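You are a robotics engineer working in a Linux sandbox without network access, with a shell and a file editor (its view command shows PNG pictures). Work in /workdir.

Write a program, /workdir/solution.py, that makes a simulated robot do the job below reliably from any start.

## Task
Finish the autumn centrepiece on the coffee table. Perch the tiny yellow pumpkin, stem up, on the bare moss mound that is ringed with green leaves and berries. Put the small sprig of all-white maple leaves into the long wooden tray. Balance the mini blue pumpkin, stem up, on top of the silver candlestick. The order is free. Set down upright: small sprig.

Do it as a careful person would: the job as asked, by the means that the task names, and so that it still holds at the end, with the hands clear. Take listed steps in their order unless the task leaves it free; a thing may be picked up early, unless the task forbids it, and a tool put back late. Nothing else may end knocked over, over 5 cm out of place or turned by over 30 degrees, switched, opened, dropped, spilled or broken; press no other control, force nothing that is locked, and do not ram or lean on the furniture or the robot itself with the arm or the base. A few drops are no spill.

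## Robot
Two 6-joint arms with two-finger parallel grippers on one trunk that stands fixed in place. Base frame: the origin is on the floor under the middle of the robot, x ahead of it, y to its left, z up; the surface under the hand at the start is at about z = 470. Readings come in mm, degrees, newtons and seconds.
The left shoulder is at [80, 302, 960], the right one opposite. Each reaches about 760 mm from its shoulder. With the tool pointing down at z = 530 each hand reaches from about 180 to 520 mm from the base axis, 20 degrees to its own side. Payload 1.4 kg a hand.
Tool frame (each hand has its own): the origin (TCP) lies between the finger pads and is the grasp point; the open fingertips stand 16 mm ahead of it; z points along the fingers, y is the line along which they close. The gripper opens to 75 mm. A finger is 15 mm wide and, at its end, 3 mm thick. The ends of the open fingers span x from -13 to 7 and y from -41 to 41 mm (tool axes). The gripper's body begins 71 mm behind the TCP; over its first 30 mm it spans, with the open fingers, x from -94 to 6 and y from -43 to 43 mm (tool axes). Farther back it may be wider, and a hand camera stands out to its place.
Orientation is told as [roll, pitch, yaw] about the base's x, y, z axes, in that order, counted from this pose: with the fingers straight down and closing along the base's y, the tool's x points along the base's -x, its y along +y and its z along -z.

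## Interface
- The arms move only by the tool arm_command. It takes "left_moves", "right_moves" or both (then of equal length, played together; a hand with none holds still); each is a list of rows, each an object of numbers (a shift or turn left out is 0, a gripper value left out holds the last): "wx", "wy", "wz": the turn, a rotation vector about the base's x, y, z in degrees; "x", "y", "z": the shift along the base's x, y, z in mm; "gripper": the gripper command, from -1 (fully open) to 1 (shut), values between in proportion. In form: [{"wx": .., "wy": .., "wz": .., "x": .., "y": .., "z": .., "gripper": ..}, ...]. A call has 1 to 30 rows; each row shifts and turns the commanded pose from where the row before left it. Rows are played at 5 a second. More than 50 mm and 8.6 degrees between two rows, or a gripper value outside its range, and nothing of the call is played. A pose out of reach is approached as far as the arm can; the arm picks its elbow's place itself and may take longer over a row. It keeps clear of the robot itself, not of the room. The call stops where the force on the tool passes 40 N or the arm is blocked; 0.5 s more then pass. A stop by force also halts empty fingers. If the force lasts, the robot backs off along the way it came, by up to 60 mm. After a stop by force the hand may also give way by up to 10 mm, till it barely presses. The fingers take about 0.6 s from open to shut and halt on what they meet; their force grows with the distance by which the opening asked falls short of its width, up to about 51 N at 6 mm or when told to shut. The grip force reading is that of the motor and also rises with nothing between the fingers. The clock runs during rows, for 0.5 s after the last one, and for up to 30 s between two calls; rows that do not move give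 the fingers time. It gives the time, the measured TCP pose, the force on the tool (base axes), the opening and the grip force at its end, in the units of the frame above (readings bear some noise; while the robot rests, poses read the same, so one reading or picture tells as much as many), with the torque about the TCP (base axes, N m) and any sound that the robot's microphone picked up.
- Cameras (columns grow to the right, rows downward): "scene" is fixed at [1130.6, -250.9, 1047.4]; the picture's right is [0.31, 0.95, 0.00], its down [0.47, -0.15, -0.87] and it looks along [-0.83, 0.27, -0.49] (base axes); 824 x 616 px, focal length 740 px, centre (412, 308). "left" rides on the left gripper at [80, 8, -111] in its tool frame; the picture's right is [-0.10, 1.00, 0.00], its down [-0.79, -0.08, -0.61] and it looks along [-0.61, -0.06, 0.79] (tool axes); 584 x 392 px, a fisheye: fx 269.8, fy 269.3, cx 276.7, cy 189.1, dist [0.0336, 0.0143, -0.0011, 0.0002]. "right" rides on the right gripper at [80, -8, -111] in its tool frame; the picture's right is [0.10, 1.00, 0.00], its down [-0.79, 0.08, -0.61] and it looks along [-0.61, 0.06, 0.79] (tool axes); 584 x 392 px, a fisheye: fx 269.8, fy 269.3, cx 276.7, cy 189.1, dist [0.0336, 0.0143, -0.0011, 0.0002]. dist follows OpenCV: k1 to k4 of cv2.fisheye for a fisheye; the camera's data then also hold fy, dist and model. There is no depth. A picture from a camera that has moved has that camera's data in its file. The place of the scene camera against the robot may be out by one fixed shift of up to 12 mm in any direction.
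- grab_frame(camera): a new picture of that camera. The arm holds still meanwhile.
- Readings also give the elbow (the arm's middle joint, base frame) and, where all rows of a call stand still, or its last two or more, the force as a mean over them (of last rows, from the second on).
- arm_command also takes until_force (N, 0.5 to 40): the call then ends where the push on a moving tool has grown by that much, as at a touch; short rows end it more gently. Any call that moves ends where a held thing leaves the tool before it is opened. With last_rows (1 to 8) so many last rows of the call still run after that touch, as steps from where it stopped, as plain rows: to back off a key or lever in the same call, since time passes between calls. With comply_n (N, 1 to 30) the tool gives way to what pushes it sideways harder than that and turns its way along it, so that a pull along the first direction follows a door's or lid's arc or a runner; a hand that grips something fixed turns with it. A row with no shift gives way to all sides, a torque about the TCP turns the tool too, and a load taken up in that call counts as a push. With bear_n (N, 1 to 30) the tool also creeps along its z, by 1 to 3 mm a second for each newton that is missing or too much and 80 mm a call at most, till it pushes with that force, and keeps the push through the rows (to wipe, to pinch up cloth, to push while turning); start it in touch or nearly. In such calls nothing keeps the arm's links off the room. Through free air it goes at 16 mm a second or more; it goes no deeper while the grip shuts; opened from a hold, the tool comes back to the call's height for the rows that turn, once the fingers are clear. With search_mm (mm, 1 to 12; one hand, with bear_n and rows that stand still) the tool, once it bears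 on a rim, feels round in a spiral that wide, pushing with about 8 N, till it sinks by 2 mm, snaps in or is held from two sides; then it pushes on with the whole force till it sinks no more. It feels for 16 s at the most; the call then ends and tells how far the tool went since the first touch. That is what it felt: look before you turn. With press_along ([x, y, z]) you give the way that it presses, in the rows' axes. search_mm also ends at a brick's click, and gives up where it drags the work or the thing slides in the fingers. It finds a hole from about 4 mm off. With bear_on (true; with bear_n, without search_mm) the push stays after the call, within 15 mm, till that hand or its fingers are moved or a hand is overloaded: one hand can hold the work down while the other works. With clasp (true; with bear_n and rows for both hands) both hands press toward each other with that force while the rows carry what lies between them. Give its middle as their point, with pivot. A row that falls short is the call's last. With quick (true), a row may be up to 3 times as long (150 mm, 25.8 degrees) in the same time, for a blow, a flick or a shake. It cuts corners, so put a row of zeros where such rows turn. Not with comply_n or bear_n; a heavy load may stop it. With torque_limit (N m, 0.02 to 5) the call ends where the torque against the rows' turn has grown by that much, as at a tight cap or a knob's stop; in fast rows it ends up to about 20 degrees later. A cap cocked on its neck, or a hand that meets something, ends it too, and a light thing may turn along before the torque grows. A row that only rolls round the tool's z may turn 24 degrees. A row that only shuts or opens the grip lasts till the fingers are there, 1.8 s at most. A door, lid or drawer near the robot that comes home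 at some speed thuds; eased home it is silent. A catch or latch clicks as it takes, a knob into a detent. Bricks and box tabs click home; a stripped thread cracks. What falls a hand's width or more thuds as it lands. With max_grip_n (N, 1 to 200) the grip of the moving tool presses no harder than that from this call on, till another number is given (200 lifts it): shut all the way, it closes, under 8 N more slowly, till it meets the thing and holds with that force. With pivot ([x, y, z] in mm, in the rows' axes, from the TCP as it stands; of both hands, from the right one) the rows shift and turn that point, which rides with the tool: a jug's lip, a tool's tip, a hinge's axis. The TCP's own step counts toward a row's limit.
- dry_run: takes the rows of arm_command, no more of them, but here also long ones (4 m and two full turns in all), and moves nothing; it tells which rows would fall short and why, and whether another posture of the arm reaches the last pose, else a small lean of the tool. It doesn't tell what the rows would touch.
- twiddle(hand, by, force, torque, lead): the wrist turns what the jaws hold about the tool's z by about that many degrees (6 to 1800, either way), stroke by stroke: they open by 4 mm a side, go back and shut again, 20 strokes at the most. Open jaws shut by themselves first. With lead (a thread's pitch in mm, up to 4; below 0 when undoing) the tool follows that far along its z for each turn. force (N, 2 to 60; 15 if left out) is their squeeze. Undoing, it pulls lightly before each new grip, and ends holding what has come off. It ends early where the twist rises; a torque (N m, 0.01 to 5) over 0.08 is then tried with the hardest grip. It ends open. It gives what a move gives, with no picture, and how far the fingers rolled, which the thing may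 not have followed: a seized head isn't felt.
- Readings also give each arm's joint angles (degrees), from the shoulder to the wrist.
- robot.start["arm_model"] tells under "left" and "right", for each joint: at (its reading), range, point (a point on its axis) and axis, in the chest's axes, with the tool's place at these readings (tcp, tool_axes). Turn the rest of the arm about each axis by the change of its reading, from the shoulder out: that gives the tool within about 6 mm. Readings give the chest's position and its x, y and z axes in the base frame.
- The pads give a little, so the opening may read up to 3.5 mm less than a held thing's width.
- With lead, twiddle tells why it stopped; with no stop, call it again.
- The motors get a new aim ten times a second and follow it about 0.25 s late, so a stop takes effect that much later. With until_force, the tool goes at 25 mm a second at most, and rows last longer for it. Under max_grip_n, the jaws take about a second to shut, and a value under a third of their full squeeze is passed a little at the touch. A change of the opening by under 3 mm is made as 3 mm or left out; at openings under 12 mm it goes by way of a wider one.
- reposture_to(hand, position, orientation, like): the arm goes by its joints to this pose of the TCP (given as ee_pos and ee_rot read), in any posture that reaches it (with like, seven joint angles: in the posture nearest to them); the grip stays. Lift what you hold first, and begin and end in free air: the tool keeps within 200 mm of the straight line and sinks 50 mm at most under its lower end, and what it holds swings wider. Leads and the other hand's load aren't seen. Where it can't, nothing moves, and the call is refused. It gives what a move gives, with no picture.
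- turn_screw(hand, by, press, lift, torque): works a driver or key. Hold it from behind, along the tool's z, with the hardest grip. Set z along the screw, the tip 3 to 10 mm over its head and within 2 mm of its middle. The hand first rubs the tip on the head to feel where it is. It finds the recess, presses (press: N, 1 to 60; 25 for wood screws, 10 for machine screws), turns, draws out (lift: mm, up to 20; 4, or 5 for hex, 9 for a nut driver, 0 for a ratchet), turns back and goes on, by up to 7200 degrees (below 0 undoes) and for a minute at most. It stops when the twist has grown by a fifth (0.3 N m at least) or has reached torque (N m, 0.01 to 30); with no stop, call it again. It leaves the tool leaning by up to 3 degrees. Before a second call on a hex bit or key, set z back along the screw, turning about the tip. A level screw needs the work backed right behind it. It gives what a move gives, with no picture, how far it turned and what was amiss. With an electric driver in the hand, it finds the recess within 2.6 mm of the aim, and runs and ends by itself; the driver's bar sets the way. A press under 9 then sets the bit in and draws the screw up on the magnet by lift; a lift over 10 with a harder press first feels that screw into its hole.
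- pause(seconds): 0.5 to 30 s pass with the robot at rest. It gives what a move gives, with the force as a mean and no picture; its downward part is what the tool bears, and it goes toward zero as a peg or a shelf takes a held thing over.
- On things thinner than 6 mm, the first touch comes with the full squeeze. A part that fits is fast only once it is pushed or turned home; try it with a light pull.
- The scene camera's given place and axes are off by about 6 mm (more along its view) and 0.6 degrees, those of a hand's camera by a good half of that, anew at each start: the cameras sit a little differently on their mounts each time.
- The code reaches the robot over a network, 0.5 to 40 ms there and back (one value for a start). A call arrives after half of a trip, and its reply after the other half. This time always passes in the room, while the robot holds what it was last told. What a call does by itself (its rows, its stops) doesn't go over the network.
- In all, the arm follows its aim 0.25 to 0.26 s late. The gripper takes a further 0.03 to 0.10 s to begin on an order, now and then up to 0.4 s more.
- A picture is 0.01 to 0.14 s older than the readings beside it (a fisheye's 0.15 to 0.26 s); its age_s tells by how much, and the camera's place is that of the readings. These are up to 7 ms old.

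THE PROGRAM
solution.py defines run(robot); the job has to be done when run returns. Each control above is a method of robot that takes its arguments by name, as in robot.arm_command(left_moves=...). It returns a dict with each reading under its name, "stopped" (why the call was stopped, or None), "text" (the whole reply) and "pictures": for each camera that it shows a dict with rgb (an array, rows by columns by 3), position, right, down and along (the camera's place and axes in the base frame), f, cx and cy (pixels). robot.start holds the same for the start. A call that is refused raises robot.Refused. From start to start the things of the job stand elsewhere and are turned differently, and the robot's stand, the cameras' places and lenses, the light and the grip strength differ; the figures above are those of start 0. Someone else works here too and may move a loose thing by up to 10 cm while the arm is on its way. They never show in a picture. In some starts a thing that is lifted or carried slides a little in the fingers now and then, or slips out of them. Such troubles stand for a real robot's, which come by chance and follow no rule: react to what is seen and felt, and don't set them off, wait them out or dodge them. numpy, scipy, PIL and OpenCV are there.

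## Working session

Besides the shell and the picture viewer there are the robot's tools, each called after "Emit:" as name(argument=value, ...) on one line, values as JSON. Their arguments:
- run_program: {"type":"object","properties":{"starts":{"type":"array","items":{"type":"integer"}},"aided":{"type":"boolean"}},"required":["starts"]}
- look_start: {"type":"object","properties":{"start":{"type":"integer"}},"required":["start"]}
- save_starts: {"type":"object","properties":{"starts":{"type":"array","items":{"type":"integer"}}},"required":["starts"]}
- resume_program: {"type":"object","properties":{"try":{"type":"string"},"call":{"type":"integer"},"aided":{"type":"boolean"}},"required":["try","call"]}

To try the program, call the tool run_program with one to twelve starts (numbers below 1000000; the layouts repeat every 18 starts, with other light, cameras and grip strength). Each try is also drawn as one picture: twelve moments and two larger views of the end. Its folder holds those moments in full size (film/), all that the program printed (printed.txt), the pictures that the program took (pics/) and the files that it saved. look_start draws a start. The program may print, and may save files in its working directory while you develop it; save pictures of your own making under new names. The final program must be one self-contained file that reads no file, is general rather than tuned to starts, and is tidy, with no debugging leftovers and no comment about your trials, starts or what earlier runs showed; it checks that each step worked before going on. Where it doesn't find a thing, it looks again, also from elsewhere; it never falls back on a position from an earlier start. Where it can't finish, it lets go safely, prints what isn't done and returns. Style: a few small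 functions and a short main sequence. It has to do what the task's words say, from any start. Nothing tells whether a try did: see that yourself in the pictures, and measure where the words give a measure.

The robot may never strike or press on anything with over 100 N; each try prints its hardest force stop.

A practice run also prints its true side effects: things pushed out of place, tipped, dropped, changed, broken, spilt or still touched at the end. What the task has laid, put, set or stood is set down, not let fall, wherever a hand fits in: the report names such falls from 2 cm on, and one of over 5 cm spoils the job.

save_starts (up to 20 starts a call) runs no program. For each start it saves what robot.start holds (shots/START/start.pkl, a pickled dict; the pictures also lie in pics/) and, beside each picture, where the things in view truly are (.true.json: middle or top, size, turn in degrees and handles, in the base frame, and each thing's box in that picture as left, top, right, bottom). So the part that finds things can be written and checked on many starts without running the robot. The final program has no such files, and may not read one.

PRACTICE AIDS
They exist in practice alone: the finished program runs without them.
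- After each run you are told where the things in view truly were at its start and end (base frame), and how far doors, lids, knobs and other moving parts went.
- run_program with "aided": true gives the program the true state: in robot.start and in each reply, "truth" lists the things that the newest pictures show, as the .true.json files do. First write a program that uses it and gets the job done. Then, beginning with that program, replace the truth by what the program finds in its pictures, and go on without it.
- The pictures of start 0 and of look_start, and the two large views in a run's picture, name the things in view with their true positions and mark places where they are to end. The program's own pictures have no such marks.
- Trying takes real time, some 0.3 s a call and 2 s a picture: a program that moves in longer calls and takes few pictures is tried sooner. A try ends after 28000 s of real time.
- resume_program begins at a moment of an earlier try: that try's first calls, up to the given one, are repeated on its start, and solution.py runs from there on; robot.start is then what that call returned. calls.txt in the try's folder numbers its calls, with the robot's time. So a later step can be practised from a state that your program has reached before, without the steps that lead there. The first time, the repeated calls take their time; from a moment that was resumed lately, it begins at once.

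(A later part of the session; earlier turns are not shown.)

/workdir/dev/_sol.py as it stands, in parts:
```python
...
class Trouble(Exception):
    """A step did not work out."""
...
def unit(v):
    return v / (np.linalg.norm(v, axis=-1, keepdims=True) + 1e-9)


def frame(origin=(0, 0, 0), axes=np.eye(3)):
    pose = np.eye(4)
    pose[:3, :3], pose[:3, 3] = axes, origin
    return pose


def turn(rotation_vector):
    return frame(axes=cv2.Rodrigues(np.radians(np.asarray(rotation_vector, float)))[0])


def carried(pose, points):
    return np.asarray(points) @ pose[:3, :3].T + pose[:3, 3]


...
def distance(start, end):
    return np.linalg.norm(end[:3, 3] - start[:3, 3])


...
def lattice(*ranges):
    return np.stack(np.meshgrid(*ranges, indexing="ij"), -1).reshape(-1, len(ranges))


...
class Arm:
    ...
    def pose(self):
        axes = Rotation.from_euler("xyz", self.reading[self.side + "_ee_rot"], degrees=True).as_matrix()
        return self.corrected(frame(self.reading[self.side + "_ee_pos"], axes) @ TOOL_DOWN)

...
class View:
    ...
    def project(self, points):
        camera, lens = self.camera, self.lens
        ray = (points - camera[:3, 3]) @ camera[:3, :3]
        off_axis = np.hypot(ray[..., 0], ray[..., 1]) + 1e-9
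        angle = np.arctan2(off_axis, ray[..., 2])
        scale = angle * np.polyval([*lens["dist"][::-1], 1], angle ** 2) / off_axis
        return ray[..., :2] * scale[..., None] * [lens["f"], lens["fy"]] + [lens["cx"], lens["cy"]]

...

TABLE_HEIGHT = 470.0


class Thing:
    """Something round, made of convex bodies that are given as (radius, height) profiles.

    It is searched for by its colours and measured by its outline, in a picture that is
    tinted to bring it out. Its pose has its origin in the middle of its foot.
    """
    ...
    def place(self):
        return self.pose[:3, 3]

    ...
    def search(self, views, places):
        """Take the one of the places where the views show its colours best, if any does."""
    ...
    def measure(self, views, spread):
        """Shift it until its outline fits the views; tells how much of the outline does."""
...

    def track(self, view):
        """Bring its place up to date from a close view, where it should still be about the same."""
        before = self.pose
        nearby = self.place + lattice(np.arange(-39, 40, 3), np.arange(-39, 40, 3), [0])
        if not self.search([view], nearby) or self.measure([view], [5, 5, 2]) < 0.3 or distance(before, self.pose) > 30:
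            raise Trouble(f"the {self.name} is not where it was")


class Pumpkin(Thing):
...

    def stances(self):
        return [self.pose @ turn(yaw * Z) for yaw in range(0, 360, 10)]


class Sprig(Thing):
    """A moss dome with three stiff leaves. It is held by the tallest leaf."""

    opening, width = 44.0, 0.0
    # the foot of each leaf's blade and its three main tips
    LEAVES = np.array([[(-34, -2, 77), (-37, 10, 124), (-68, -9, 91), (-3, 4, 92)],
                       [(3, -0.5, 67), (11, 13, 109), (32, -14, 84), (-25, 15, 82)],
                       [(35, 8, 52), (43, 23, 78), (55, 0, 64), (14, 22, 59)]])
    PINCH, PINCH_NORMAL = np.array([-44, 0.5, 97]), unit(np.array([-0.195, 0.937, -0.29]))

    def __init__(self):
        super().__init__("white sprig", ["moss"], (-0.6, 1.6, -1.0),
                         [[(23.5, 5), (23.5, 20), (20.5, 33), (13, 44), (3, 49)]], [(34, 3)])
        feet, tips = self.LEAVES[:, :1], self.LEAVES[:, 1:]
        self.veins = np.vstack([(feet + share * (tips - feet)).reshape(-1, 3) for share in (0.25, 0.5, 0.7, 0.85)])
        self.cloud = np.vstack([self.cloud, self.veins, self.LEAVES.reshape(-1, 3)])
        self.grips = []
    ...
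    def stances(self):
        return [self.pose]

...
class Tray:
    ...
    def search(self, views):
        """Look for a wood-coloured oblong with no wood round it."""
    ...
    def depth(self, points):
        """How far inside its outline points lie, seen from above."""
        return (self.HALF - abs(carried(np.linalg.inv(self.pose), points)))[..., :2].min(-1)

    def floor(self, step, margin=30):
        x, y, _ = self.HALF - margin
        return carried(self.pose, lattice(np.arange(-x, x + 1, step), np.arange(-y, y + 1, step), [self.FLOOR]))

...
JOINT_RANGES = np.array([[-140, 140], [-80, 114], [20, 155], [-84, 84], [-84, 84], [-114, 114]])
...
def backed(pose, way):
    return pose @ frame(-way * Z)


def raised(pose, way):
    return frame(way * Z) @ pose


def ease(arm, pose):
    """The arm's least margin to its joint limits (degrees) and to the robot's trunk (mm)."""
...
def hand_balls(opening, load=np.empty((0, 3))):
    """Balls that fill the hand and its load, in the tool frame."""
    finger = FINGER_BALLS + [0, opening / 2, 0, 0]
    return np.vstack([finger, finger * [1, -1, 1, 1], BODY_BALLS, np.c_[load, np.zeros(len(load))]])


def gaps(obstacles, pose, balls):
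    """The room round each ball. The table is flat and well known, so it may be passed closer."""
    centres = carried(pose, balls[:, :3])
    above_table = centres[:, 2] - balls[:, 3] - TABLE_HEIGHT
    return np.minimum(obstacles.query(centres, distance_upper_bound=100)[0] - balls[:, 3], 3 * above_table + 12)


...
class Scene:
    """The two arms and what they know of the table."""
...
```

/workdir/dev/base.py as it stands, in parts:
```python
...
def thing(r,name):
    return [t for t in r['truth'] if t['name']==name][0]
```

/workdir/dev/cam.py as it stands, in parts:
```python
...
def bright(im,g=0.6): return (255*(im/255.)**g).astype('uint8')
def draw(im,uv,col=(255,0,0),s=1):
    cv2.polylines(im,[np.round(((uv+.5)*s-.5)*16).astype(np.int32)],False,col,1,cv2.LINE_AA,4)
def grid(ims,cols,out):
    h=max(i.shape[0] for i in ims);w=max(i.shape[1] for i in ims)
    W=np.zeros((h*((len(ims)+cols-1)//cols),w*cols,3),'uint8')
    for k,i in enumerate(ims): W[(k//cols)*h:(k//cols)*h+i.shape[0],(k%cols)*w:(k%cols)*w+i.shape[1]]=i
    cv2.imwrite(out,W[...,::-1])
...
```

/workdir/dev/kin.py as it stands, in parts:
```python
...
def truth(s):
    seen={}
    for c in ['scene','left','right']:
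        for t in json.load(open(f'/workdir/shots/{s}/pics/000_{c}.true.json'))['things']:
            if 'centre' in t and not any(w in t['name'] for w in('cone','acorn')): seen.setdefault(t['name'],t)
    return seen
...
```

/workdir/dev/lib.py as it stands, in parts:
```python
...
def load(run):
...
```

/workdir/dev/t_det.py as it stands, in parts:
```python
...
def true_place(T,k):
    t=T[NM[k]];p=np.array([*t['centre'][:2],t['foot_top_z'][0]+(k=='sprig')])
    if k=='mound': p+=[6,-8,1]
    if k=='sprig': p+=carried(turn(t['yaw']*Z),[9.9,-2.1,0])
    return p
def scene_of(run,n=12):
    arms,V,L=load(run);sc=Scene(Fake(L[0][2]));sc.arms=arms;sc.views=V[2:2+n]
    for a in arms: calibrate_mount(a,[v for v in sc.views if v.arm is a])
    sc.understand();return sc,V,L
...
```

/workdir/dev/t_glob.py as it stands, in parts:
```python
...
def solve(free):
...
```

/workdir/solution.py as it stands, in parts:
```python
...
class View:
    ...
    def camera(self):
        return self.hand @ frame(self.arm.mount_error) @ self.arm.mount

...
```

View /workdir/start0/pics/000_scene.png

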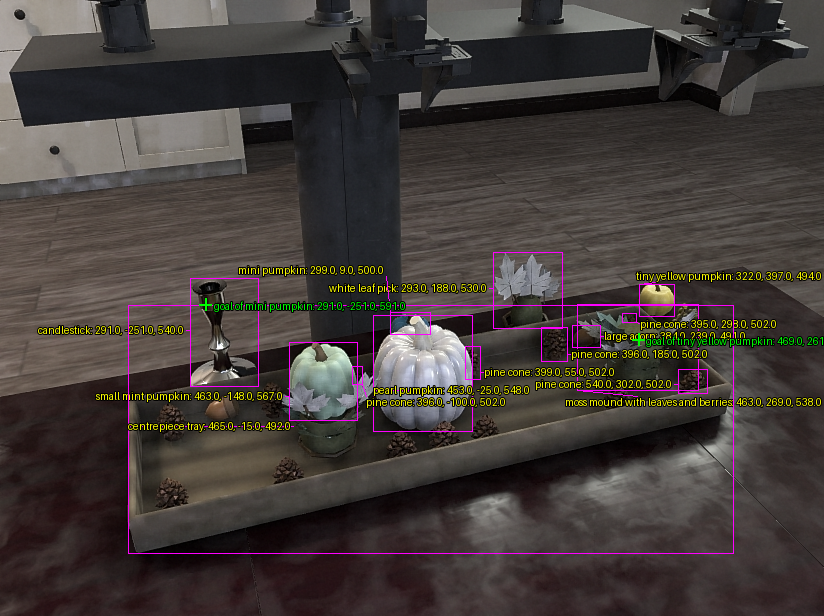

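```bash
cd /workdir && cat dev/p_survey.py dev/kin.py dev/cam.py | head -120; ls /tmp/scene*.pkl; ls shots | head -50; python - <<'E'
import sys; sys.path.insert(0,'dev')
from kin import truth
import json
for k,v in truth(0).items(): print(k,json.dumps(v))
E
```

```text
LOOKOUTS = [(320, 430, 740, 25, -12), (320, 220, 720, -10, -12), (350, 0, 730, -35, 0),
            (480, 130, 700, -40, 30), (470, 350, 690, -50, 10), (440, 200, 690, 30, 20)]
def lookout(arm,x,y,z,yaw,tilt): return frame([x,y*arm.sign,z])@leaning(yaw*arm.sign,tilt)
def run(robot):
    arms=[Arm(robot,s) for s in('left','right')]
    ob=Obstacles([[0,0,0]],470)
    park=lambda a: travel(a,lookout(a,290,480,800,20,0),ob)
    park(arms[1])
    for a in arms:
        for l in LOOKOUTS:
            g=lookout(a,*l);travel(a,g,ob);a.look();note(a.side,l,round(ease(a,g)),change_between(g,a.pose),a.reading['time'])
        park(a)
import numpy as np, pickle, json
from scipy.spatial.transform import Rotation as Rot
R0=np.diag([-1.,1,-1])
def rot(rpy): return Rot.from_euler('xyz',rpy,degrees=True).as_matrix()@R0
def rpy(R): return Rot.from_matrix(R@R0).as_euler('xyz',degrees=True)
def fk(m,q,chest=(0,0,960)):
    R=np.eye(3); t=np.zeros(3); pts=[];ax=[]
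    for p,a,q0,qi in zip(m['point'],m['axis'],m['at'],q):
        p=np.array(p);a=np.array(a)
        pts.append(R@p+t+chest); ax.append(R@a)
        if not a.any(): continue
        Ri=Rot.from_rotvec(a/np.linalg.norm(a)*np.radians(qi-q0)).as_matrix()
        t=R@(p-Ri@p)+t; R=R@Ri
    return R@np.array(m['tcp'])+t+chest, R@np.array(m['tool_axes']).T, np.array(pts), np.array(ax)
def truth(s):
    seen={}
    for c in ['scene','left','right']:
        for t in json.load(open(f'/workdir/shots/{s}/pics/000_{c}.true.json'))['things']:
            if 'centre' in t and not any(w in t['name'] for w in('cone','acorn')): seen.setdefault(t['name'],t)
    return seen
if __name__=='__main__':
  np.set_printoptions(precision=2,suppress=True)
  for s in (0,5,9):
    d=pickle.load(open(f'shots/{s}/start.pkl','rb'))
    for h in ('left','right'):
        m=d['arm_model'][h]
        p,R,pts,ax=fk(m,[0,0,0,90,90,90,0])
        print(s,h,p,R.ravel());
        if s==0: print(pts);print(ax)
import numpy as np, cv2, pickle
from scipy.spatial.transform import Rotation as Rot
np.set_printoptions(precision=1,suppress=True,linewidth=200)
def axes(p): return np.array([p['right'],p['down'],p['along']],float)
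def proj(p,X,A=None,C=None):
    A=axes(p) if A is None else A; C=p['position'] if C is None else C
    v=(np.asarray(X,float)-C)@A.T
    if 'dist' not in p: return v[...,:2]/v[...,2:]*p['f']+[p['cx'],p['cy']]
    r=np.hypot(v[...,0],v[...,1])+1e-9; th=np.arctan2(r,v[...,2]); k=p['dist']
    d=th*(1+k[0]*th**2+k[1]*th**4+k[2]*th**6+k[3]*th**8)
    return v[...,:2]*(d/r)[...,None]*[p['f'],p['fy']]+[p['cx'],p['cy']]
def rect(c,sx,sy,z,n=40):
    t=np.linspace(-1,1,n);o=np.ones(n)
    P=np.vstack([np.c_[t,o],np.c_[o,-t],np.c_[-t,-o],np.c_[-o,t]])*[sx/2,sy/2]+c[:2]
    return np.c_[P,np.full(len(P),z)]
def circ(c,r,z,n=40):
    a=np.linspace(0,2*np.pi,n);return np.c_[c[0]+r*np.cos(a),c[1]+r*np.sin(a),np.full(n,z)]
def bright(im,g=0.6): return (255*(im/255.)**g).astype('uint8')
def draw(im,uv,col=(255,0,0),s=1):
    cv2.polylines(im,[np.round(((uv+.5)*s-.5)*16).astype(np.int32)],False,col,1,cv2.LINE_AA,4)
def grid(ims,cols,out):
    h=max(i.shape[0] for i in ims);w=max(i.shape[1] for i in ims)
    W=np.zeros((h*((len(ims)+cols-1)//cols),w*cols,3),'uint8')
    for k,i in enumerate(ims): W[(k//cols)*h:(k//cols)*h+i.shape[0],(k%cols)*w:(k%cols)*w+i.shape[1]]=i
    cv2.imwrite(out,W[...,::-1])
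def ray(p,uv):
    m=(np.atleast_2d(uv)-[p['cx'],p['cy']])/[p['f'],p['fy']];d=np.hypot(*m.T);th=d.copy();k=p['dist']
    for _ in range(20): th=d/(1+k[0]*th**2+k[1]*th**4+k[2]*th**6+k[3]*th**8)
    return np.c_[m*(np.sin(th)/d)[:,None],np.cos(th)]
/tmp/scene0.pkl
/tmp/scene11.pkl
/tmp/scene14.pkl
/tmp/scene15.pkl
/tmp/scene16.pkl
/tmp/scene2.pkl
/tmp/scene3.pkl
/tmp/scene5.pkl
/tmp/scene8.pkl
/tmp/scene9.pkl
0
1
10
11
12
13
14
15
16
17
18
19
2
20
21
22
23
24
25
26
27
28
29
3
30
31
32
33
34
35
4
5
6
7
8
9
tiny yellow pumpkin {"name": "tiny yellow pumpkin", "centre": [322.0, 397.0, 494.0], "size": [50.0, 51.0, 48.0], "yaw": 176.0, "tilt": 0, "foot_top_z": [470.0, 518.0], "box": [639, 284, 674, 316]}
moss mound with leaves and berries {"name": "moss mound with leaves and berries", "centre": [463.0, 269.0, 538.0], "size": [168.0, 123.0, 122.0], "yaw": -90.0, "tilt": 0, "foot_top_z": [477.0, 599.0], "box": [577, 304, 698, 390]}
white leaf pick {"name": "white leaf pick", "centre": [293.0, 188.0, 530.0], "size": [127.0, 78.0, 123.0], "yaw": 100.0, "tilt": 0, "foot_top_z": [469.0, 592.0], "box": [493, 252, 562, 328]}
mini pumpkin {"name": "mini pumpkin", "centre": [299.0, 9.0, 500.0], "size": [58.0, 57.0, 59.0], "yaw": -13.0, "tilt": 0, "foot_top_z": [470.0, 529.0], "box": [390, 312, 430, 334]}
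candlestick {"name": "candlestick", "centre": [291.0, -251.0, 540.0], "size": [90.0, 90.0, 140.0], "yaw": -171.0, "tilt": 0, "foot_top_z": [470.0, 610.0], "box": [190, 278, 258, 386]}
pearl pumpkin {"name": "pearl pumpkin", "centre": [453.0, -25.0, 548.0], "size": [115.0, 115.0, 139.0], "yaw": -90.0, "tilt": 0, "foot_top_z": [478.0, 617.0], "box": [373, 315, 472, 431]}
small mint pumpkin {"name": "small mint pumpkin", "centre": [463.0, -148.0, 567.0], "size": [72.0, 72.0, 88.0], "yaw": -90.0, "tilt": 0, "foot_top_z": [523.0, 611.0], "box": [289, 342, 357, 420]}
centrepiece tray {"name": "centrepiece tray", "centre": [465.0, -15.0, 492.0], "size": [700.0, 210.0, 45.0], "yaw": -90.0, "tilt": 0, "foot_top_z": [470.0, 515.0], "box": [128, 305, 733, 553]}
```

```bash
cd /workdir && python - <<'E'
import re
p='src/d_things.py';s=open(p).read()
s=s.replace('''    LEAVES = np.array([[(-34, -2, 77), (-37, 10, 124), (-68, -9, 91), (-3, 4, 92)],
                       [(3, -0.5, 67), (11, 13, 109), (32, -14, 84), (-25, 15, 82)],
                       [(35, 8, 52), (43, 23, 78), (55, 0, 64), (14, 22, 59)]])
    PINCH, PINCH_NORMAL = np.array([-44, 0.5, 97]), unit(np.array([-0.195, 0.937, -0.29]))''','''    LEAVES = np.array([[(-30.5, -3.5, 77), (-33.5, 8.5, 124), (-64.5, -10.5, 91), (0.5, 2.5, 92)],
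                       [(6.5, -2, 67), (14.5, 11.5, 109), (35.5, -15.5, 84), (-21.5, 13.5, 82)],
                       [(38.5, 6.5, 52), (46.5, 21.5, 78), (58.5, -1.5, 64), (17.5, 20.5, 59)]])
    PINCH, PINCH_NORMAL = np.array([-40.5, -1, 97]), unit(np.array([-0.195, 0.937, -0.29]))''')
s=s.replace('''    def track(self, view):
        """Bring its place up to date from a close view, where it should still be about the same."""
        before = self.pose
        nearby = self.place + lattice(np.arange(-39, 40, 3), np.arange(-39, 40, 3), [0])
        if not self.search([view], nearby) or self.measure([view], [5, 5, 2]) < 0.3 or distance(before, self.pose) > 30:
            raise Trouble(f"the {self.name} is not where it was")
''','''    def track(self, view, slack=25):
        """Bring its place up to date from a close view, where it should still be about the same."""
        before = self.pose
        nearby = self.place + lattice(np.arange(-39, 40, 3), np.arange(-39, 40, 3), [0])
        if not self.search([view], nearby) or self.measure([view], [5, 5, 2]) < 0.3 or distance(before, self.pose) > slack:
            raise Trouble(f"the {self.name} is not where it should be")
''')
s=s.replace('''    def stances(self):
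        return [self.pose @ turn(yaw * Z) for yaw in range(0, 360, 10)]
''','''    def stances(self):
        return stances_at([self.place])
''')
s=s.replace('''TABLE_HEIGHT = 470.0

''','''TABLE_HEIGHT = 470.0


def stances_at(spots):
    """Upright poses on the spots, turned every way."""
    return [frame(spot) @ turn(yaw * Z) for spot in spots for yaw in range(0, 360, 10)]

''')
open(p,'w').write(s)
p='dev/t_det.py';s=open(p).read()
s=s.replace('[9.9,-2.1,0]','[6,-0.5,0]');open(p,'w').write(s)
E
cat > src/h_plan.py <<'E'
# ---------------------------------------------------------------- planning

STANDOFF, LIFT = 100, 50


def effort(arm, pose, obstacles, balls):
    """How awkward it is to come to a pose and leave it; infinite if the arm can't."""
    angles = arm.angles(pose)
    if (angles < JOINT_RANGES[:, 0]).any() or (angles > JOINT_RANGES[:, 1]).any():
        return np.inf
    poses = [pose, backed(pose, STANDOFF / 2), backed(pose, STANDOFF), raised(pose, LIFT)]
    margin = min(ease(arm, pose) for pose in poses)
    room = min(gaps(obstacles, pose, balls).min() for pose in poses)
    if margin < 1 or room < 3:
        return np.inf
    return max(15 - margin, 0) ** 2 / 15 + max(22 - room, 0) ** 2 / 8 + np.square(angles[4:] / [15, 40]).sum()


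def handiest(arm, thing, grip, stances, obstacles):
    """The least effort of holding a thing with a grip in one of the stances, and that stance."""
    upper_part = thing.cloud[thing.cloud[:, 2] > 20]
    balls = hand_balls(thing.opening, carried(np.linalg.inv(grip), upper_part))
    efforts = [effort(arm, stance @ grip, obstacles, balls) for stance in stances]
    return min(efforts), stances[np.argmin(efforts)]


def roomiest(spots, obstacles, room, count):
    """Up to count of the spots that have the room round them, the freest first and well apart."""
    low = obstacles.data[obstacles.data[:, 2] < TABLE_HEIGHT + 80]
    free = cKDTree(low[:, :2]).query(spots[:, :2])[0]
    chosen = []
    for spot, gap in sorted(zip(spots, free), key=lambda entry: -entry[1]):
        if gap > room and len(chosen) < count and all(np.linalg.norm(spot - other) > 45 for other in chosen):
            chosen.append(spot)
    return chosen


def plan(scene, thing, goal):
    """The arm, grip and stance with which to take the thing, and the spots to bring it to.

    These are the goal's, or where no arm reaches both well, one on the table between the arms.
    """
    obstacles = scene.obstacles(thing)
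    holds = [(arm, grip, penalty) for arm in scene.arms for grip, penalty in thing.grips]

    def efforts(stances):
        return np.array([handiest(arm, thing, grip, stances, obstacles)[0] + penalty / 2 for arm, grip, penalty in holds])

    here, there = efforts(thing.stances()), efforts(stances_at(goal.spots()))
    ways = [(min(here + there), np.argmin(here + there), goal)]
    if ways[0][0] > 25:
        for spot in scene.relay_spots(thing):
            between = efforts(stances_at([spot]))
            ways.append((min(here + between) + min(between + there) + 20, np.argmin(here + between), Spot(spot)))
    total, index, stop = min(ways, key=lambda way: way[0])
    if total == np.inf:
        raise Trouble(f"no arm can bring the {thing.name} to its place")
    arm, grip, _ = holds[index]
    thing.pose = handiest(arm, thing, grip, thing.stances(), obstacles)[1]
    print(thing.name, arm.side, index % len(thing.grips), stop is goal, round(total), round(here[index]), round(ways[0][0], 1))
    return arm, grip, stop


E
cat > dev/t_plan.py <<'E'
from lib import *
import _sol
class Spot:
    def __init__(s,p): s.p=p
    def spots(s): return [s.p]
_sol.Spot=Spot
class G:
    def __init__(s,f): s.spots=f
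def relay_spots(self,thing):
    table=lattice(np.arange(220,480,10),np.arange(-120,121,10),[TABLE_HEIGHT])
    return roomiest(table[self.tray.depth(table)<0],self.obstacles(thing),60,5)
Scene.relay_spots=relay_spots
for s in sys.argv[1:]:
    sc=pickle.load(open(f'/tmp/scene{s}.pkl','rb'));t=time.time()
    print('==',s,sc.tray.pose[:2,3],sc.sprig.place[:2],sc.yellow.place[:2],sc.blue.place[:2],sc.candlestick.place[:2])
    sp=roomiest(sc.tray.floor(5),sc.obstacles(sc.sprig),42,4);print([carried(np.linalg.inv(sc.tray.pose),p)[:2] for p in sp])
    for th,g in((sc.sprig,G(lambda:sp)),(sc.yellow,G(lambda:[sc.mound.place+63*Z])),(sc.blue,G(lambda:[sc.candlestick.place+140*Z]))):
        try:
            arm,grip,stop=plan(sc,th,g)
            e,st=handiest(arm,th,grip,stances_at(stop.spots()),sc.obstacles(th));print('   ',arm.angles(th.pose@grip),arm.angles(st@grip),st[:3,3],round(e))
        except Trouble as e: print(e)
        th.pose=frame(g.spots()[0])
    print(time.time()-t)
E
cd dev && (python t_plan.py 0 2 3 5 8 > /tmp/o1 & python t_plan.py 9 11 14 15 16 >/tmp/o2; wait; cat /tmp/o1 /tmp/o2)
```

```text
== 0 [446.5  -3.2] [270.9 201.9] [296.5 406. ] [281.5  16.2] [ 276.8 -242.3]
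[array([   0., -250.]), array([ 50., 130.]), array([   0., -295.]), array([ 10., 155.])]
white sprig right 8 True 13 6 12.5
    [ 59.5  80.4  79.3 -34.8  25.7 -49.5] [ 55.7  94.2  36.5   0.7 -34.4  15.8] [493.9 127.7 476.7] 6
yellow pumpkin left 2 True 22 0 21.9
    [ 24.1  84.4 103.3 -33.5  -0.8   4. ] [-3.7 73.6 82.  -1.4  0.8 -3.6] [447.  274.9 537.7] 22
blue pumpkin right 2 True 3 1 2.6
    [54.7 87.1 71.3 -3.1 -5.  24.2] [ 15.8  49.5 131.4 -23.3   8.3 -43.6] [ 276.8 -242.3  608.7] 2
5.87232232093811
== 2 [ 572.4 -182.2] [356.7 -69.3] [451.2 229.7] [ 414.9 -180. ] [ 325.  -340.8]
[array([ -5., 135.]), array([ 40., 115.]), array([-50., 130.]), array([-10., 180.])]
white sprig left 4 True 2 1 1.7
    [-46.7  74.1  81.   -9.4  -9.2 -26.4] [-33.9  90.1  36.5  18.6  -8.1 -29.4] [523.7 -51.8 477.4] 1
yellow pumpkin left 4 True 29 1 29.4
    [-10.2  86.9  84.  -31.7   0.1  -0.2] [-22.4  92.4  35.1  12.3   5.6 -11.1] [577.7  96.2 539.6] 28
blue pumpkin right 2 True 1 0 0.9
    [18.6 86.1 75.2 -6.9 -1.8  8.4] [ -9.1  50.2 121.7 -16.9  -4.2  20.4] [ 325.  -340.8  609.4] 1
6.602538585662842
== 3 [575.9 107.6] [344.8 251.9] [426.4 388.2] [278.5  30.3] [393.9  45.6]
[array([-20., 140.]), array([   0., -255.]), array([ 25., 120.]), array([  55., -255.])]
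white sprig left 2 True 5 3 5.2
    [  1.5  69.8 112.2 -20.6 -16.2 -17. ] [  0.5  88.4  40.5  34.  -16.5 -11.7] [558.4 248.  477.5] 1
yellow pumpkin left 3 True 22 0 21.9
    [ 13.7  85.7  83.1 -22.5  -1.3   3.5] [ 9.5 91.4 35.7 19.1  0.2 -0.5] [582.5 387.6 538.5] 21
blue pumpkin left 2 True 1 0 0.7
    [-51.3  84.4  83.2 -12.7  -3.8  18.4] [-37.3  63.1  79.3  11.8  -0.6   2.6] [393.9  45.6 609.5] 0
3.4413747787475586
== 5 [ 525.4 -243. ] [ 248.9 -120.9] [346.9 -98.4] [ 287.7 -260.1] [ 299.9 -455.8]
[array([-10., 140.]), array([ 35., 120.]), array([ -10., -270.]), array([-55., 145.])]
no arm can bring the white sprig to its place
yellow pumpkin left 3 True 24 0 23.8
    [-54.4  98.1  41.1   7.2   1.5  -4.2] [-30.6  93.8  30.3  23.3   6.9 -19.4] [523.6  34.2 537.7] 23
blue pumpkin right 2 True 1 0 0.7
    [  9.9  84.9 109.4 -40.1   0.   -0.1] [-33.3  51.  117.4 -13.6  -3.4  16.4] [ 299.9 -455.8  609.1] 1
6.791552782058716
== 8 [ 532.2 -251.6] [ 344.2 -135.5] [362.6 165.9] [ 369.3 -260.4] [ 247.1 -285.1]
[array([  5., 125.]), array([ -10., -245.]), array([-40., 140.]), array([ 50., 130.])]
white sprig right 3 True 6 3 6.4
    [ 34.5  82.4  57.8  38.9  10.9 -50.5] [12.2 92.  32.3 33.2 14.5 31.5] [ 490.5 -112.1  477.4] 3
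yellow pumpkin left 4 True 30 1 29.9
    [-24.4  86.5  99.5 -46.7   2.   -4. ] [-31.7  90.2  39.6  11.    9.7 -19.5] [533.   25.4 540.4] 28
blue pumpkin right 2 True 9 1 9.4
    [  6.9  83.2  92.2 -19.9  -5.4  26.4] [  6.   49.8 138.6 -25.5  11.5 -73.7] [ 247.1 -285.1  609.4] 9
6.286063194274902
== 9 [680.1 -70.3] [417.9 175.7] [383.5 287.2] [409.7  29.9] [ 387.6 -250.1]
[array([ 45., 135.])]
no arm can bring the white sprig to its place
no arm can bring the yellow pumpkin to its place
blue pumpkin right 3 True 1 0 1.1
    [43.5 95.2 47.3  3.7 -1.2  3.3] [  8.6  52.4 114.4 -20.5   0.5  -1.3] [ 387.6 -250.1  609.6] 1
7.775092363357544
== 11 [525.2 143.6] [296.1 317.4] [248.7 431.2] [297.2 163.6] [294.9 -47.8]
[array([-10., 140.]), array([  -0., -255.]), array([ 35., 135.]), array([-55., 130.])]
white sprig left 0 True 7 3 7.5
    [ 13.6  74.9  96.4  14.8 -10.8  22. ] [  5.5  81.5  63.3  28.2 -21.4 -22.7] [470.1 273.6 477.3] 3
yellow pumpkin left 2 True 25 3 24.9
    [ 35.8  85.1 108.5 -34.5   9.7 -53.6] [14.7 88.  42.9 23.7 -3.  14.4] [528.4 424.3 537.2] 22
blue pumpkin left 2 True 1 0 0.5
    [-29.9  83.3 101.  -30.1  -0.    0.1] [-56.   63.1  79.3  11.8  -0.8   3.9] [294.9 -47.8 609.3] 1
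4.236395359039307
== 14 [ 575.6 -263.2] [ 325.5 -161.2] [265.   26.5] [ 293.6 -287.1] [ 340.3 -427.7]
[array([ -5., 135.]), array([ 40., 115.]), array([ -10., -295.]), array([ -30., -245.])]
white sprig right 2 True 13 8 12.8
    [ 38.2  70.2 109.8 -19.  -16.  -18.3] [-24.9  92.7  31.2  26.8  -6.6 -67.6] [ 565.4 -558.2  477.8] 4
yellow pumpkin left 5 True 51 5 51.3
    [-46.4  87.2  96.8 -43.  -22.   38.6] [-29.9  99.6  21.8  12.2   5.4  -8.3] [578.4  13.2 537.3] 45
blue pumpkin right 2 True 0 0 0.5
    [  3.1  84.6 109.  -39.3  -0.6   3. ] [-24.4  52.1 112.   -9.8   0.9  -4.3] [ 340.3 -427.7  609.8] 0
7.429877519607544
== 15 [623.2  -2.6] [437.  240.8] [330.  202.2] [ 443.1 -117.5] [ 399.7 -220.9]
[array([ -5., 145.]), array([ -10., -245.]), array([ 40., 125.]), array([-50., 140.])]
white sprig left 4 True 6 5 5.7
    [  0.7  80.1  63.   34.2 -19.6  70.6] [-12.2  90.8  35.   19.7  -8.7 -27.8] [621.4 142.5 477. ] 1
yellow pumpkin left 5 True 37 5 37.3
    [-11.2  88.9 106.6 -52.4 -24.2  43.8] [-2.6 93.2 36.4  3.7  1.4 -2.2] [635.5 276.4 537.6] 31
blue pumpkin right 2 True 0 0 0.5
    [25.5 91.  58.   5.3  0.9 -4.4] [ 13.2  55.3 101.   -2.    1.4  -6.7] [ 399.7 -220.9  609. ] 0
4.9226624965667725
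== 16 [521.1 131.5] [334.2 358.2] [232.9 372.9] [343.5 173.8] [228.7  24.1]
[array([ -10., -245.]), array([ -0., 145.]), array([  -0., -290.]), array([ 50., 135.])]
white sprig left 2 True 11 9 11.4
    [ 14.7  72.4 123.5 -46.   -4.3 -75.7] [  2.4  88.4  40.5  31.6 -15.9 -20.2] [570.7 266.6 477.6] 1
yellow pumpkin left 3 True 31 9 30.8
    [ 16.9  87.6 114.4 -34.7  20.  -93.3] [13.6 81.  61.9  3.3 -1.2  3.3] [524.3 410.7 536.8] 21
blue pumpkin left 0 True 8 2 7.7
    [-19.7  90.9  64.9  19.8  -3.3 -19.4] [-60.6  65.   79.8  31.3   1.6   9.3] [228.7  24.1 609.6] 4
7.114996910095215
```

```bash
cd /workdir/dev && cat > t_why.py <<'E'
from lib import *
def why(arm,th,grip,stances,ob):
    up=th.cloud[th.cloud[:,2]>20];balls=hand_balls(th.opening,carried(np.linalg.inv(grip),up));out=[]
    for st in stances:
        pose=st@grip
        ps=[pose,backed(pose,50),backed(pose,100),raised(pose,50)]
        m=[ease(arm,p) for p in ps];g=[gaps(ob,p,balls) for p in ps]
        out.append((min(min(m),min(x.min() for x in g)),np.round(m),np.round([x.min() for x in g]),[x.argmin() for x in g],arm.angles(pose)))
    return max(out,key=lambda o:o[0])
if __name__=='__main__':
  sc=pickle.load(open('/tmp/scene5.pkl','rb'));th=sc.sprig;ob=sc.obstacles(th);print(np.degrees(np.arctan2(th.pose[1,0],th.pose[0,0])))
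  for a in sc.arms:
    for g,_ in th.grips: print(a.side,*why(a,th,g,th.stances(),ob))
  sc=pickle.load(open('/tmp/scene9.pkl','rb'));th=sc.yellow;ob=sc.obstacles(th);print(sc.mound.place)
  for g,_ in th.grips: print(*why(sc.arms[0],th,g,stances_at([sc.mound.place+63*Z]),ob))
  for g,_ in th.grips: print(*why(sc.arms[0],th,g,th.stances(),ob))
E
python t_why.py; python - <<'E'
import sys; sys.path.insert(0,'/workdir/dev')
from kin import truth
for s in range(18):
    T=truth(s);f=lambda n:(*[int(x) for x in T[n]['centre'][:2]],) if n in T else None
    print(s,'sprig',f('white leaf pick'),T['white leaf pick']['yaw'] if 'white leaf pick' in T else '', 'Y',f('tiny yellow pumpkin'),'M',f('moss mound with leaves and berries'),'B',f('mini pumpkin'),'C',f('candlestick'))
E
```

```text
0.0
left -29.31852132787487 [ 34.  14. -29.  11.] [44. 68. 97. 80.] [np.int64(152), np.int64(46), np.int64(46), np.int64(47)] [-58.9  80.1  69.8   5.5 -19.7 -70.3]
left -37.952182246416356 [-38. -28. -23. -38.] [44. 68. 97. 80.] [np.int64(152), np.int64(46), np.int64(46), np.int64(47)] [-69.5  73.2  82.4  -3.7 -17.4  98.8]
left -18.24353233588363 [ -4.  -7. -18.  -4.] [ 44.  79. 405.  80.] [np.int64(152), np.int64(46), np.int64(46), np.int64(47)] [-64.3  74.8  79.7  -4.7  -4.  -76.7]
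left -70.0 [-70. -70. -65. -70.] [ 44.  79. 405.  80.] [np.int64(152), np.int64(46), np.int64(46), np.int64(47)] [-76.   73.8  83.5  -7.8  -0.6  92.1]
left -65.0 [-47. -62. -65. -47.] [ 44.  85. 396.  80.] [np.int64(152), np.int64(152), np.int64(46), np.int64(47)] [-70.6  72.9  84.1  -9.5  12.7 -82.5]
left -70.0 [-61. -70. -65. -70.] [ 44.  85. 396.  80.] [np.int64(152), np.int64(152), np.int64(46), np.int64(47)] [-82.1  77.4  79.2  -6.2  16.1  86.1]
left -70.0 [-70. -70. -65. -70.] [ 44.  90. 367.  80.] [np.int64(152), np.int64(152), np.int64(46), np.int64(47)] [-77.1  74.2  83.3  -8.7  29.7 -88.8]
left -94.8586322349116 [-49. -72. -95. -70.] [ 44.  90. 367.  80.] [np.int64(152), np.int64(152), np.int64(46), np.int64(47)] [-87.2  84.   69.6   1.   32.2  79.9]
left -88.75529555644863 [-58. -70. -89. -70.] [ 44.  91. 321.  80.] [np.int64(152), np.int64(152), np.int64(46), np.int64(47)] [-83.1  78.5  76.8  -1.1  46.2 -96.7]
left -82.41551437862012 [-59. -76. -82. -60.] [ 44.  91. 321.  80.] [np.int64(152), np.int64(152), np.int64(46), np.int64(47)] [-90.7  94.   53.2  15.   47.3  72.3]
left -70.0 [-48.  -8. -20. -70.] [ 44.  90. 262.  80.] [np.int64(152), np.int64(152), np.int64(49), np.int64(47)] [ -87.9   86.8   62.4   17.3   61.4 -109.6]
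left -55.84771284825207 [ -3. -13. -20. -56.] [ 44.  90. 262.  80.] [np.int64(152), np.int64(152), np.int64(46), np.int64(47)] [-92.7 113.6  17.2  44.4  61.   60.5]
right -29.31852132787487 [ 38.  14. -29.  11.] [44. 68. 97. 80.] [np.int64(152), np.int64(46), np.int64(46), np.int64(47)] [47.8 75.9 86.7 25.6 -4.3 39.1]
right -16.611309901624708 [-17. -17. -17. -17.] [44. 68. 97. 80.] [np.int64(152), np.int64(46), np.int64(46), np.int64(47)] [  58.9   69.1  104.1   15.4   -0.  -130.6]
right -18.24353233588363 [ 14.   9. -18.  11.] [ 44.  79. 405.  80.] [np.int64(152), np.int64(46), np.int64(46), np.int64(47)] [ 53.4  69.6 101.1   6.9 -12.5  42.9]
right -9.976059672010152 [-10.  -8.  -6. -10.] [ 44.  79. 405.  80.] [np.int64(152), np.int64(46), np.int64(46), np.int64(47)] [  66.6   69.1  113.2   -2.1   -9.6 -124. ]
right -65.0 [-38. -53. -65. -38.] [ 44.  85. 396.  80.] [np.int64(152), np.int64(152), np.int64(46), np.int64(47)] [ 60.2  67.4 112.1 -11.  -22.3  46.6]
right -70.0 [ -3. -70. -65.  -3.] [ 44.  85. 396.  80.] [np.int64(152), np.int64(152), np.int64(46), np.int64(47)] [  75.2   73.4  117.9  -16.8  -20.9 -117.3]
right -70.0 [-70. -70. -65. -70.] [ 44.  90. 367.  80.] [np.int64(152), np.int64(152), np.int64(46), np.int64(47)] [ 68.1  69.8 119.3 -27.6 -33.7  50.3]
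right -76.27365230155434 [-38. -70. -76. -70.] [ 44.  90. 367.  80.] [np.int64(152), np.int64(152), np.int64(46), np.int64(47)] [  83.9   80.9  117.9  -26.6  -33.6 -110.6]
right -72.58191842625965 [-59. -70. -73. -70.] [ 44.  91. 321.  80.] [np.int64(152), np.int64(152), np.int64(46), np.int64(47)] [ 76.7  76.1 122.3 -41.7 -46.7  53.8]
right -71.79437849759546 [-50. -72. -64. -54.] [ 44.  91. 321.  80.] [np.int64(152), np.int64(152), np.int64(46), np.int64(47)] [  91.8   89.9  113.5  -30.5  -47.1 -104.1]
right -70.91223483062966 [-37. -68. -71. -70.] [ 44.  90. 262.  80.] [np.int64(152), np.int64(152), np.int64(49), np.int64(47)] [ 85.4  85.  120.9 -52.  -60.7  56.6]
right -55.85684782840028 [-54. -56. -50. -55.] [ 44.  90. 262.  80.] [np.int64(152), np.int64(152), np.int64(46), np.int64(47)] [ 97.4  99.4 105.9 -29.6 -61.  -98.6]
[683.1 209.8 473.3]
-20.0 [-20. -20. -20. -20.] [-2. 20. 56. 23.] [np.int64(11), np.int64(2), np.int64(2), np.int64(1)] [ -7.4 103.9   0.   72.3  -1.3  -7.3]
-20.0 [-20. -20. -20. -20.] [-0. 23. 60. 23.] [np.int64(11), np.int64(1), np.int64(1), np.int64(1)] [ -7.7 103.8   0.   62.4   0.   -7.7]
-20.0 [-20. -20. -20. -20.] [ 9. 20. 55. 23.] [np.int64(11), np.int64(15), np.int64(0), np.int64(0)] [ -8.2 104.7   0.   49.7   1.7  -8. ]
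-20.0 [-20. -20. -20. -20.] [ 8. 19. 49. 23.] [np.int64(24), np.int64(15), np.int64(0), np.int64(0)] [ -8.5 105.9   0.   40.6   2.9  -8. ]
-20.0 [-20. -20.  11. -20.] [ 7. 15. 43. 22.] [np.int64(24), np.int64(3), np.int64(0), np.int64(0)] [ -8.8 107.4   0.   32.1   4.   -7.8]
-20.0 [-20.   5.  30. -20.] [ 6. 11. 37. 22.] [np.int64(24), np.int64(3), np.int64(0), np.int64(0)] [ -9.1 109.    0.   24.5   4.9  -7.6]
-20.0 [-20.  20.  40.  -5.] [ 3.  9. 33. 22.] [np.int64(12), np.int64(3), np.int64(0), np.int64(0)] [ -9.3 110.7   0.   17.9   5.7  -7.3]
-14.745933217943445 [-15.  28.  41.  10.] [ 3.  4. 30. 23.] [np.int64(12), np.int64(18), np.int64(15), np.int64(0)] [ -8.  109.7   5.3   9.3  -1.4   1.5]
-0.4297030969132365 [ 2. 29. 41. 18.] [-0.  2. 27. 23.] [np.int64(27), np.int64(3), np.int64(15), np.int64(0)] [ -7.9 102.9  22.4  -5.   -1.5   1.4]
26.460507741275237 [26. 36. 37. 34.] [30. 49. 75. 42.] [np.int64(2), np.int64(58), np.int64(56), np.int64(58)] [ 10.   87.5  81.7  -1.3  -9.8 -79.9]
28.20499538805217 [28. 39. 48. 39.] [32. 33. 56. 33.] [np.int64(24), np.int64(15), np.int64(15), np.int64(15)] [  4.4  85.8  81.6  -1.1   0.  -65.6]
29.510987834147898 [30. 36. 34. 37.] [30. 51. 78. 42.] [np.int64(0), np.int64(47), np.int64(46), np.int64(47)] [ -3.1  84.1  87.1  -7.7 -11.7  76.6]
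27.84835972991891 [30. 40. 38. 41.] [28. 58. 87. 42.] [np.int64(0), np.int64(46), np.int64(46), np.int64(47)] [  1.   84.   90.1 -14.7 -18.9  69.9]
26.957565143153545 [29. 37. 32. 40.] [27. 64. 96. 42.] [np.int64(0), np.int64(46), np.int64(46), np.int64(47)] [  4.6  84.7  91.2 -17.4 -26.   72.9]
26.62402458965687 [28. 37. 39. 39.] [ 27.  68. 278.  42.] [np.int64(0), np.int64(46), np.int64(0), np.int64(46)] [  7.2  86.   95.  -28.9 -30.1  63.4]
26.607957322348895 [27. 36. 34. 38.] [ 27.  72. 263.  42.] [np.int64(0), np.int64(46), np.int64(0), np.int64(46)] [  9.8  87.4  95.2 -31.4 -35.3  64.9]
25.337966857645284 [25. 34. 30. 36.] [ 27.  74. 250.  42.] [np.int64(0), np.int64(46), np.int64(0), np.int64(46)] [ 11.8  88.7  94.9 -33.1 -39.5  66.1]
23.916136869491325 [24. 32. 26. 35.] [ 27.  77. 236.  42.] [np.int64(0), np.int64(46), np.int64(0), np.int64(46)] [ 13.8  90.1  94.3 -34.3 -43.7  67.3]
0 sprig (293, 188) 100.0 Y (322, 397) M (463, 269) B (299, 9) C (291, -251)
1 sprig (388, 111) -97.0 Y (307, 287) M (579, 272) B (411, -27) C (347, -208)
2 sprig (358, -64) -35.0 Y (456, 236) M (579, 108) B (422, -177) C (332, -339)
3 sprig (341, 257) 8.0 Y (429, 395) M (579, 401) B (285, 33) C (399, 51)
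4 sprig (421, 130) 140.0 Y (396, 319) M (615, 219) B (384, -27) C (409, -269)
5 sprig (252, -124) 0.0 Y (356, -103) M (529, 32) B (294, -264) C (302, -459)
6 sprig (337, 71) 116.0 Y (366, 237) M (634, 169) B (456, -82) C (333, -184)
7 sprig (338, 189) 86.0 Y (429, 336) M (629, 308) B (362, 38) C (433, -166)
8 sprig (346, -132) -106.0 Y (365, 165) M (529, 29) B (369, -263) C (247, -286)
9 sprig (416, 172) 92.0 Y (383, 289) M (679, 218) B (408, 32) C (388, -247)
10 sprig (335, 149) 75.0 Y (359, 284) M (612, 219) B (345, -105) C (351, -283)
11 sprig (296, 324) -16.0 Y (256, 435) M (529, 433) B (301, 167) C (298, -43)
12 sprig (344, 37) -156.0 Y (390, 307) M (546, 219) B (337, -103) C (327, -321)
13 sprig (367, 41) 53.0 Y (383, 394) M (616, 269) B (333, -90) C (410, -220)
14 sprig (326, -161) 42.0 Y (268, 26) M (579, 20) B (299, -287) C (345, -427)
15 sprig (438, 255) -80.0 Y (333, 208) M (629, 295) B (453, -110) C (412, -214)
16 sprig (344, 351) 78.0 Y (245, 372) M (529, 414) B (353, 173) C (237, 25)
17 sprig (329, 314) 7.0 Y (297, 446) M (579, 396) B (277, 132) C (297, 16)
```

```bash
cd /workdir/dev && cat carve.py | head -50; python - <<'E'
from lib import *
V=pickle.load(open('moundviews.pkl','rb'));print(type(V),len(V),type(V[0]))
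E
```

```text
from truepose import *
views=[]
for run,sel in (('runs/005_start10',range(13)),('runs/002_start1',range(3,10))):
    L=pickle.load(open(run+'/log.pkl','rb'));P=[l for l in L if l[0]=='pic' and l[1]!='scene'];res=pickle.load(open(run+'/poses.pkl','rb'))
    for i in sel:
        l=P[i];p=l[4]['pictures']['left'];t=[t for t in l[4]['truth'] if t['name']=='white leaf pick'][0]
        A,C=pose(p,res[i][2],res[i][4]);Z=Rot.from_euler('z',t['yaw'],degrees=True).as_matrix()
        o=np.r_[t['centre'][:2],470]
        views.append((p,A@Z,Z.T@(C-o)))
pickle.dump(views,open('dev/sprigviews.pkl','wb'))
ims=[]
for p,A,C in views:
    # virtual pinhole looking at the sprig, upright
    tgt=np.array([0,0,60.]);f=tgt-C;D=np.linalg.norm(f);f/=D;r=np.cross(f,[0,0,1]);r/=np.linalg.norm(r);d=np.cross(f,r)
    g=(np.arange(340)-170)/2.2;X=tgt+g[None,:,None]*r+g[:,None,None]*d
    uv=proj(p,X,A,C).astype('float32');im=cv2.remap(bright(p['rgb'],.55),uv[...,0],uv[...,1],cv2.INTER_CUBIC)
    for k in range(0,340,50):
        cv2.line(im,(k,0),(k,6),(0,255,0));cv2.line(im,(0,k),(6,k),(0,255,0))
    cv2.putText(im,f'{len(ims)} az {np.degrees(np.arctan2(C[1],C[0])):.0f} el {np.degrees(np.arcsin(-f[2])):.0f}',(8,20),0,.5,(255,255,0));ims.append(im)
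grid(ims,5,'pics/m.png')
<class 'list'> 16 <class 'tuple'>
```

```bash
cd /workdir/dev && cat > t_mound.py <<'E'
from lib import *
from t_det import *
sc,V,L=scene_of('008_start11');print(sc.mound.place)
sc2,V2,L2=scene_of('008_start0');print(sc2.mound.place)
ims=[]
for s in (sc,sc2):
  c=s.mound.place*[1,1,0]+[0,0,545]
  for v in sorted(s.views,key=lambda v:np.linalg.norm(v.camera[:3,3]-c))[:4]:
    C=v.camera[:3,3];f=unit(c-C);r=unit(np.cross(f,Z));d=np.cross(f,r);g=(np.arange(400)-200)/1.8
    uv=v.project(c+g[None,:,None]*r+g[:,None,None]*d).astype('float32');im=cv2.remap(bright(v.lens['rgb'],.55),uv[...,0],uv[...,1],cv2.INTER_CUBIC)
    def pr(P):
        P=P-C;k=np.linalg.norm(c-C)/(P@f);return np.c_[(P@r)*k,(P@d)*k]*1.8+200
    for ax,col in((X,(255,0,0)),(Y,(0,255,0))): draw(im,pr(np.array([c,c+50*ax])),col)
    cv2.putText(im,f'az {np.degrees(np.arctan2(-f[1],-f[0])):.0f} el {np.degrees(np.arcsin(-f[2])):.0f}',(8,20),0,.5,(255,255,0));ims.append(im)
grid(ims,4,'/workdir/pics/m.png')
E
python t_mound.py
```

```text
[528.4 424.3 474.2]
[447.  274.9 474.7]
```

View /workdir/pics/m.png

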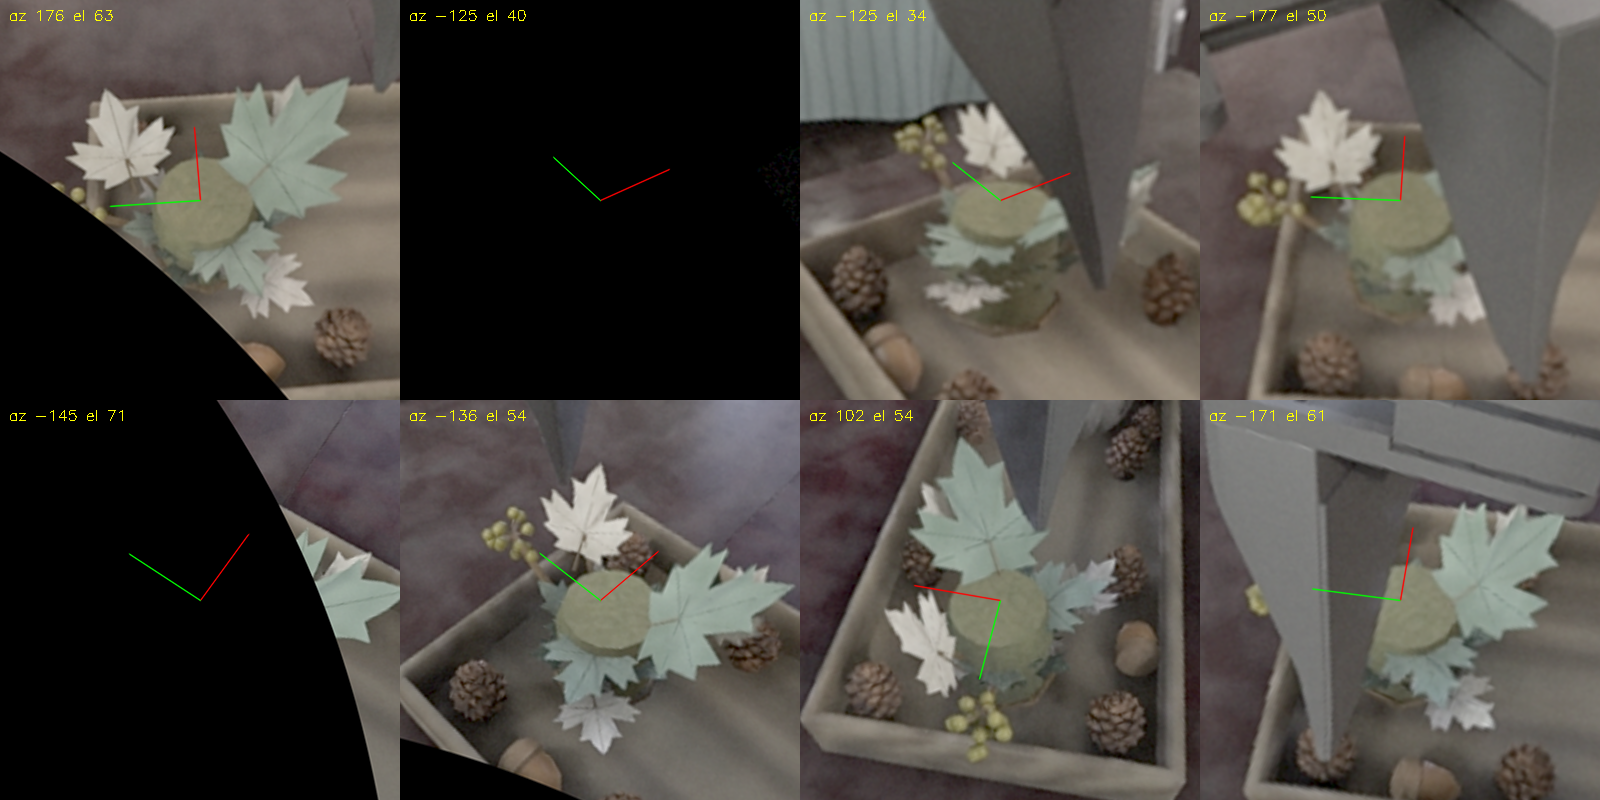

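```bash
cd /workdir/dev && cat >> t_mound.py <<'E'
cams=[]
for s in (sc,sc2):
  c=s.mound.place*[1,1,0]+[0,0,545]
  for v in sorted(s.views,key=lambda v:np.linalg.norm(v.camera[:3,3]-c))[:4]: cams.append(v.camera[:3,3]-c)
def tri(obs):
    A=np.zeros((3,3));b=np.zeros(3);R=[]
    for k,(u,w) in obs.items():
        C=cams[k];f=unit(-C);r=unit(np.cross(f,Z));d=np.cross(f,r);P=(u-200)/1.8*r+(w-200)/1.8*d;e=unit(P-C);M=np.eye(3)-np.outer(e,e);A+=M;b+=M@C;R.append((M,C))
    x=np.linalg.solve(A,b);return x+[0,0,545-478],[round(np.linalg.norm(M@(x-C)),1) for M,C in R]
for n,o in dict(tip={0:(349,78),5:(393,190),6:(162,40),7:(360,117)},base={0:(250,172),5:(250,223),6:(200,173),7:(237,167)},
  far={0:(258,82),5:(308,145),6:(110,116),7:(265,105)},near={0:(332,213),5:(290,277),6:(247,131),7:(317,240)},near2={0:(275,217),5:(252,280),6:(240,165)},
  wtip={0:(105,90),5:(199,64),3:(121,91)},wl={0:(68,157),5:(142,85),3:(75,155),6:(143,295)},wr={0:(173,118),5:(231,120),3:(178,143),6:(131,195)},berries={5:(108,135),6:(177,322),3:(63,200)},
  disc={0:(203,205),5:(204,212),6:(198,210)},low={0:(312,303),5:(203,351),6:(315,163)}).items(): print(n,*tri(o))
E
python t_mound.py
```

```text
[528.4 424.3 474.2]
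[447.  274.9 474.7]
tip [ 40.8 -79.9 109.6] [np.float64(2.7), np.float64(1.9), np.float64(1.4), np.float64(3.1)]
base [ 11.8 -24.3  68.5] [np.float64(5.8), np.float64(6.7), np.float64(9.0), np.float64(11.9)]
far [ 55.9 -31.   91.7] [np.float64(7.0), np.float64(3.0), np.float64(2.9), np.float64(3.9)]
near [-12.1 -66.5  65.8] [np.float64(5.3), np.float64(8.6), np.float64(7.4), np.float64(2.1)]
near2 [-10.9 -45.2  50.6] [np.float64(5.1), np.float64(3.1), np.float64(5.4)]
wtip [ 48.1  46.9 105. ] [np.float64(1.1), np.float64(1.1), np.float64(2.0)]
wl [16.3 69.6 89.1] [np.float64(2.8), np.float64(7.8), np.float64(4.6), np.float64(6.1)]
wr [36.9 14.2 84.7] [np.float64(6.1), np.float64(6.0), np.float64(7.7), np.float64(4.1)]
berries [-4.7 74.2 68.6] [np.float64(0.8), np.float64(0.8), np.float64(1.4)]
disc [ 1.9 -1.7 55.2] [np.float64(0.8), np.float64(0.3), np.float64(0.5)]
low [-58.8 -55.3  51.7] [np.float64(0.7), np.float64(2.4), np.float64(3.1)]
```

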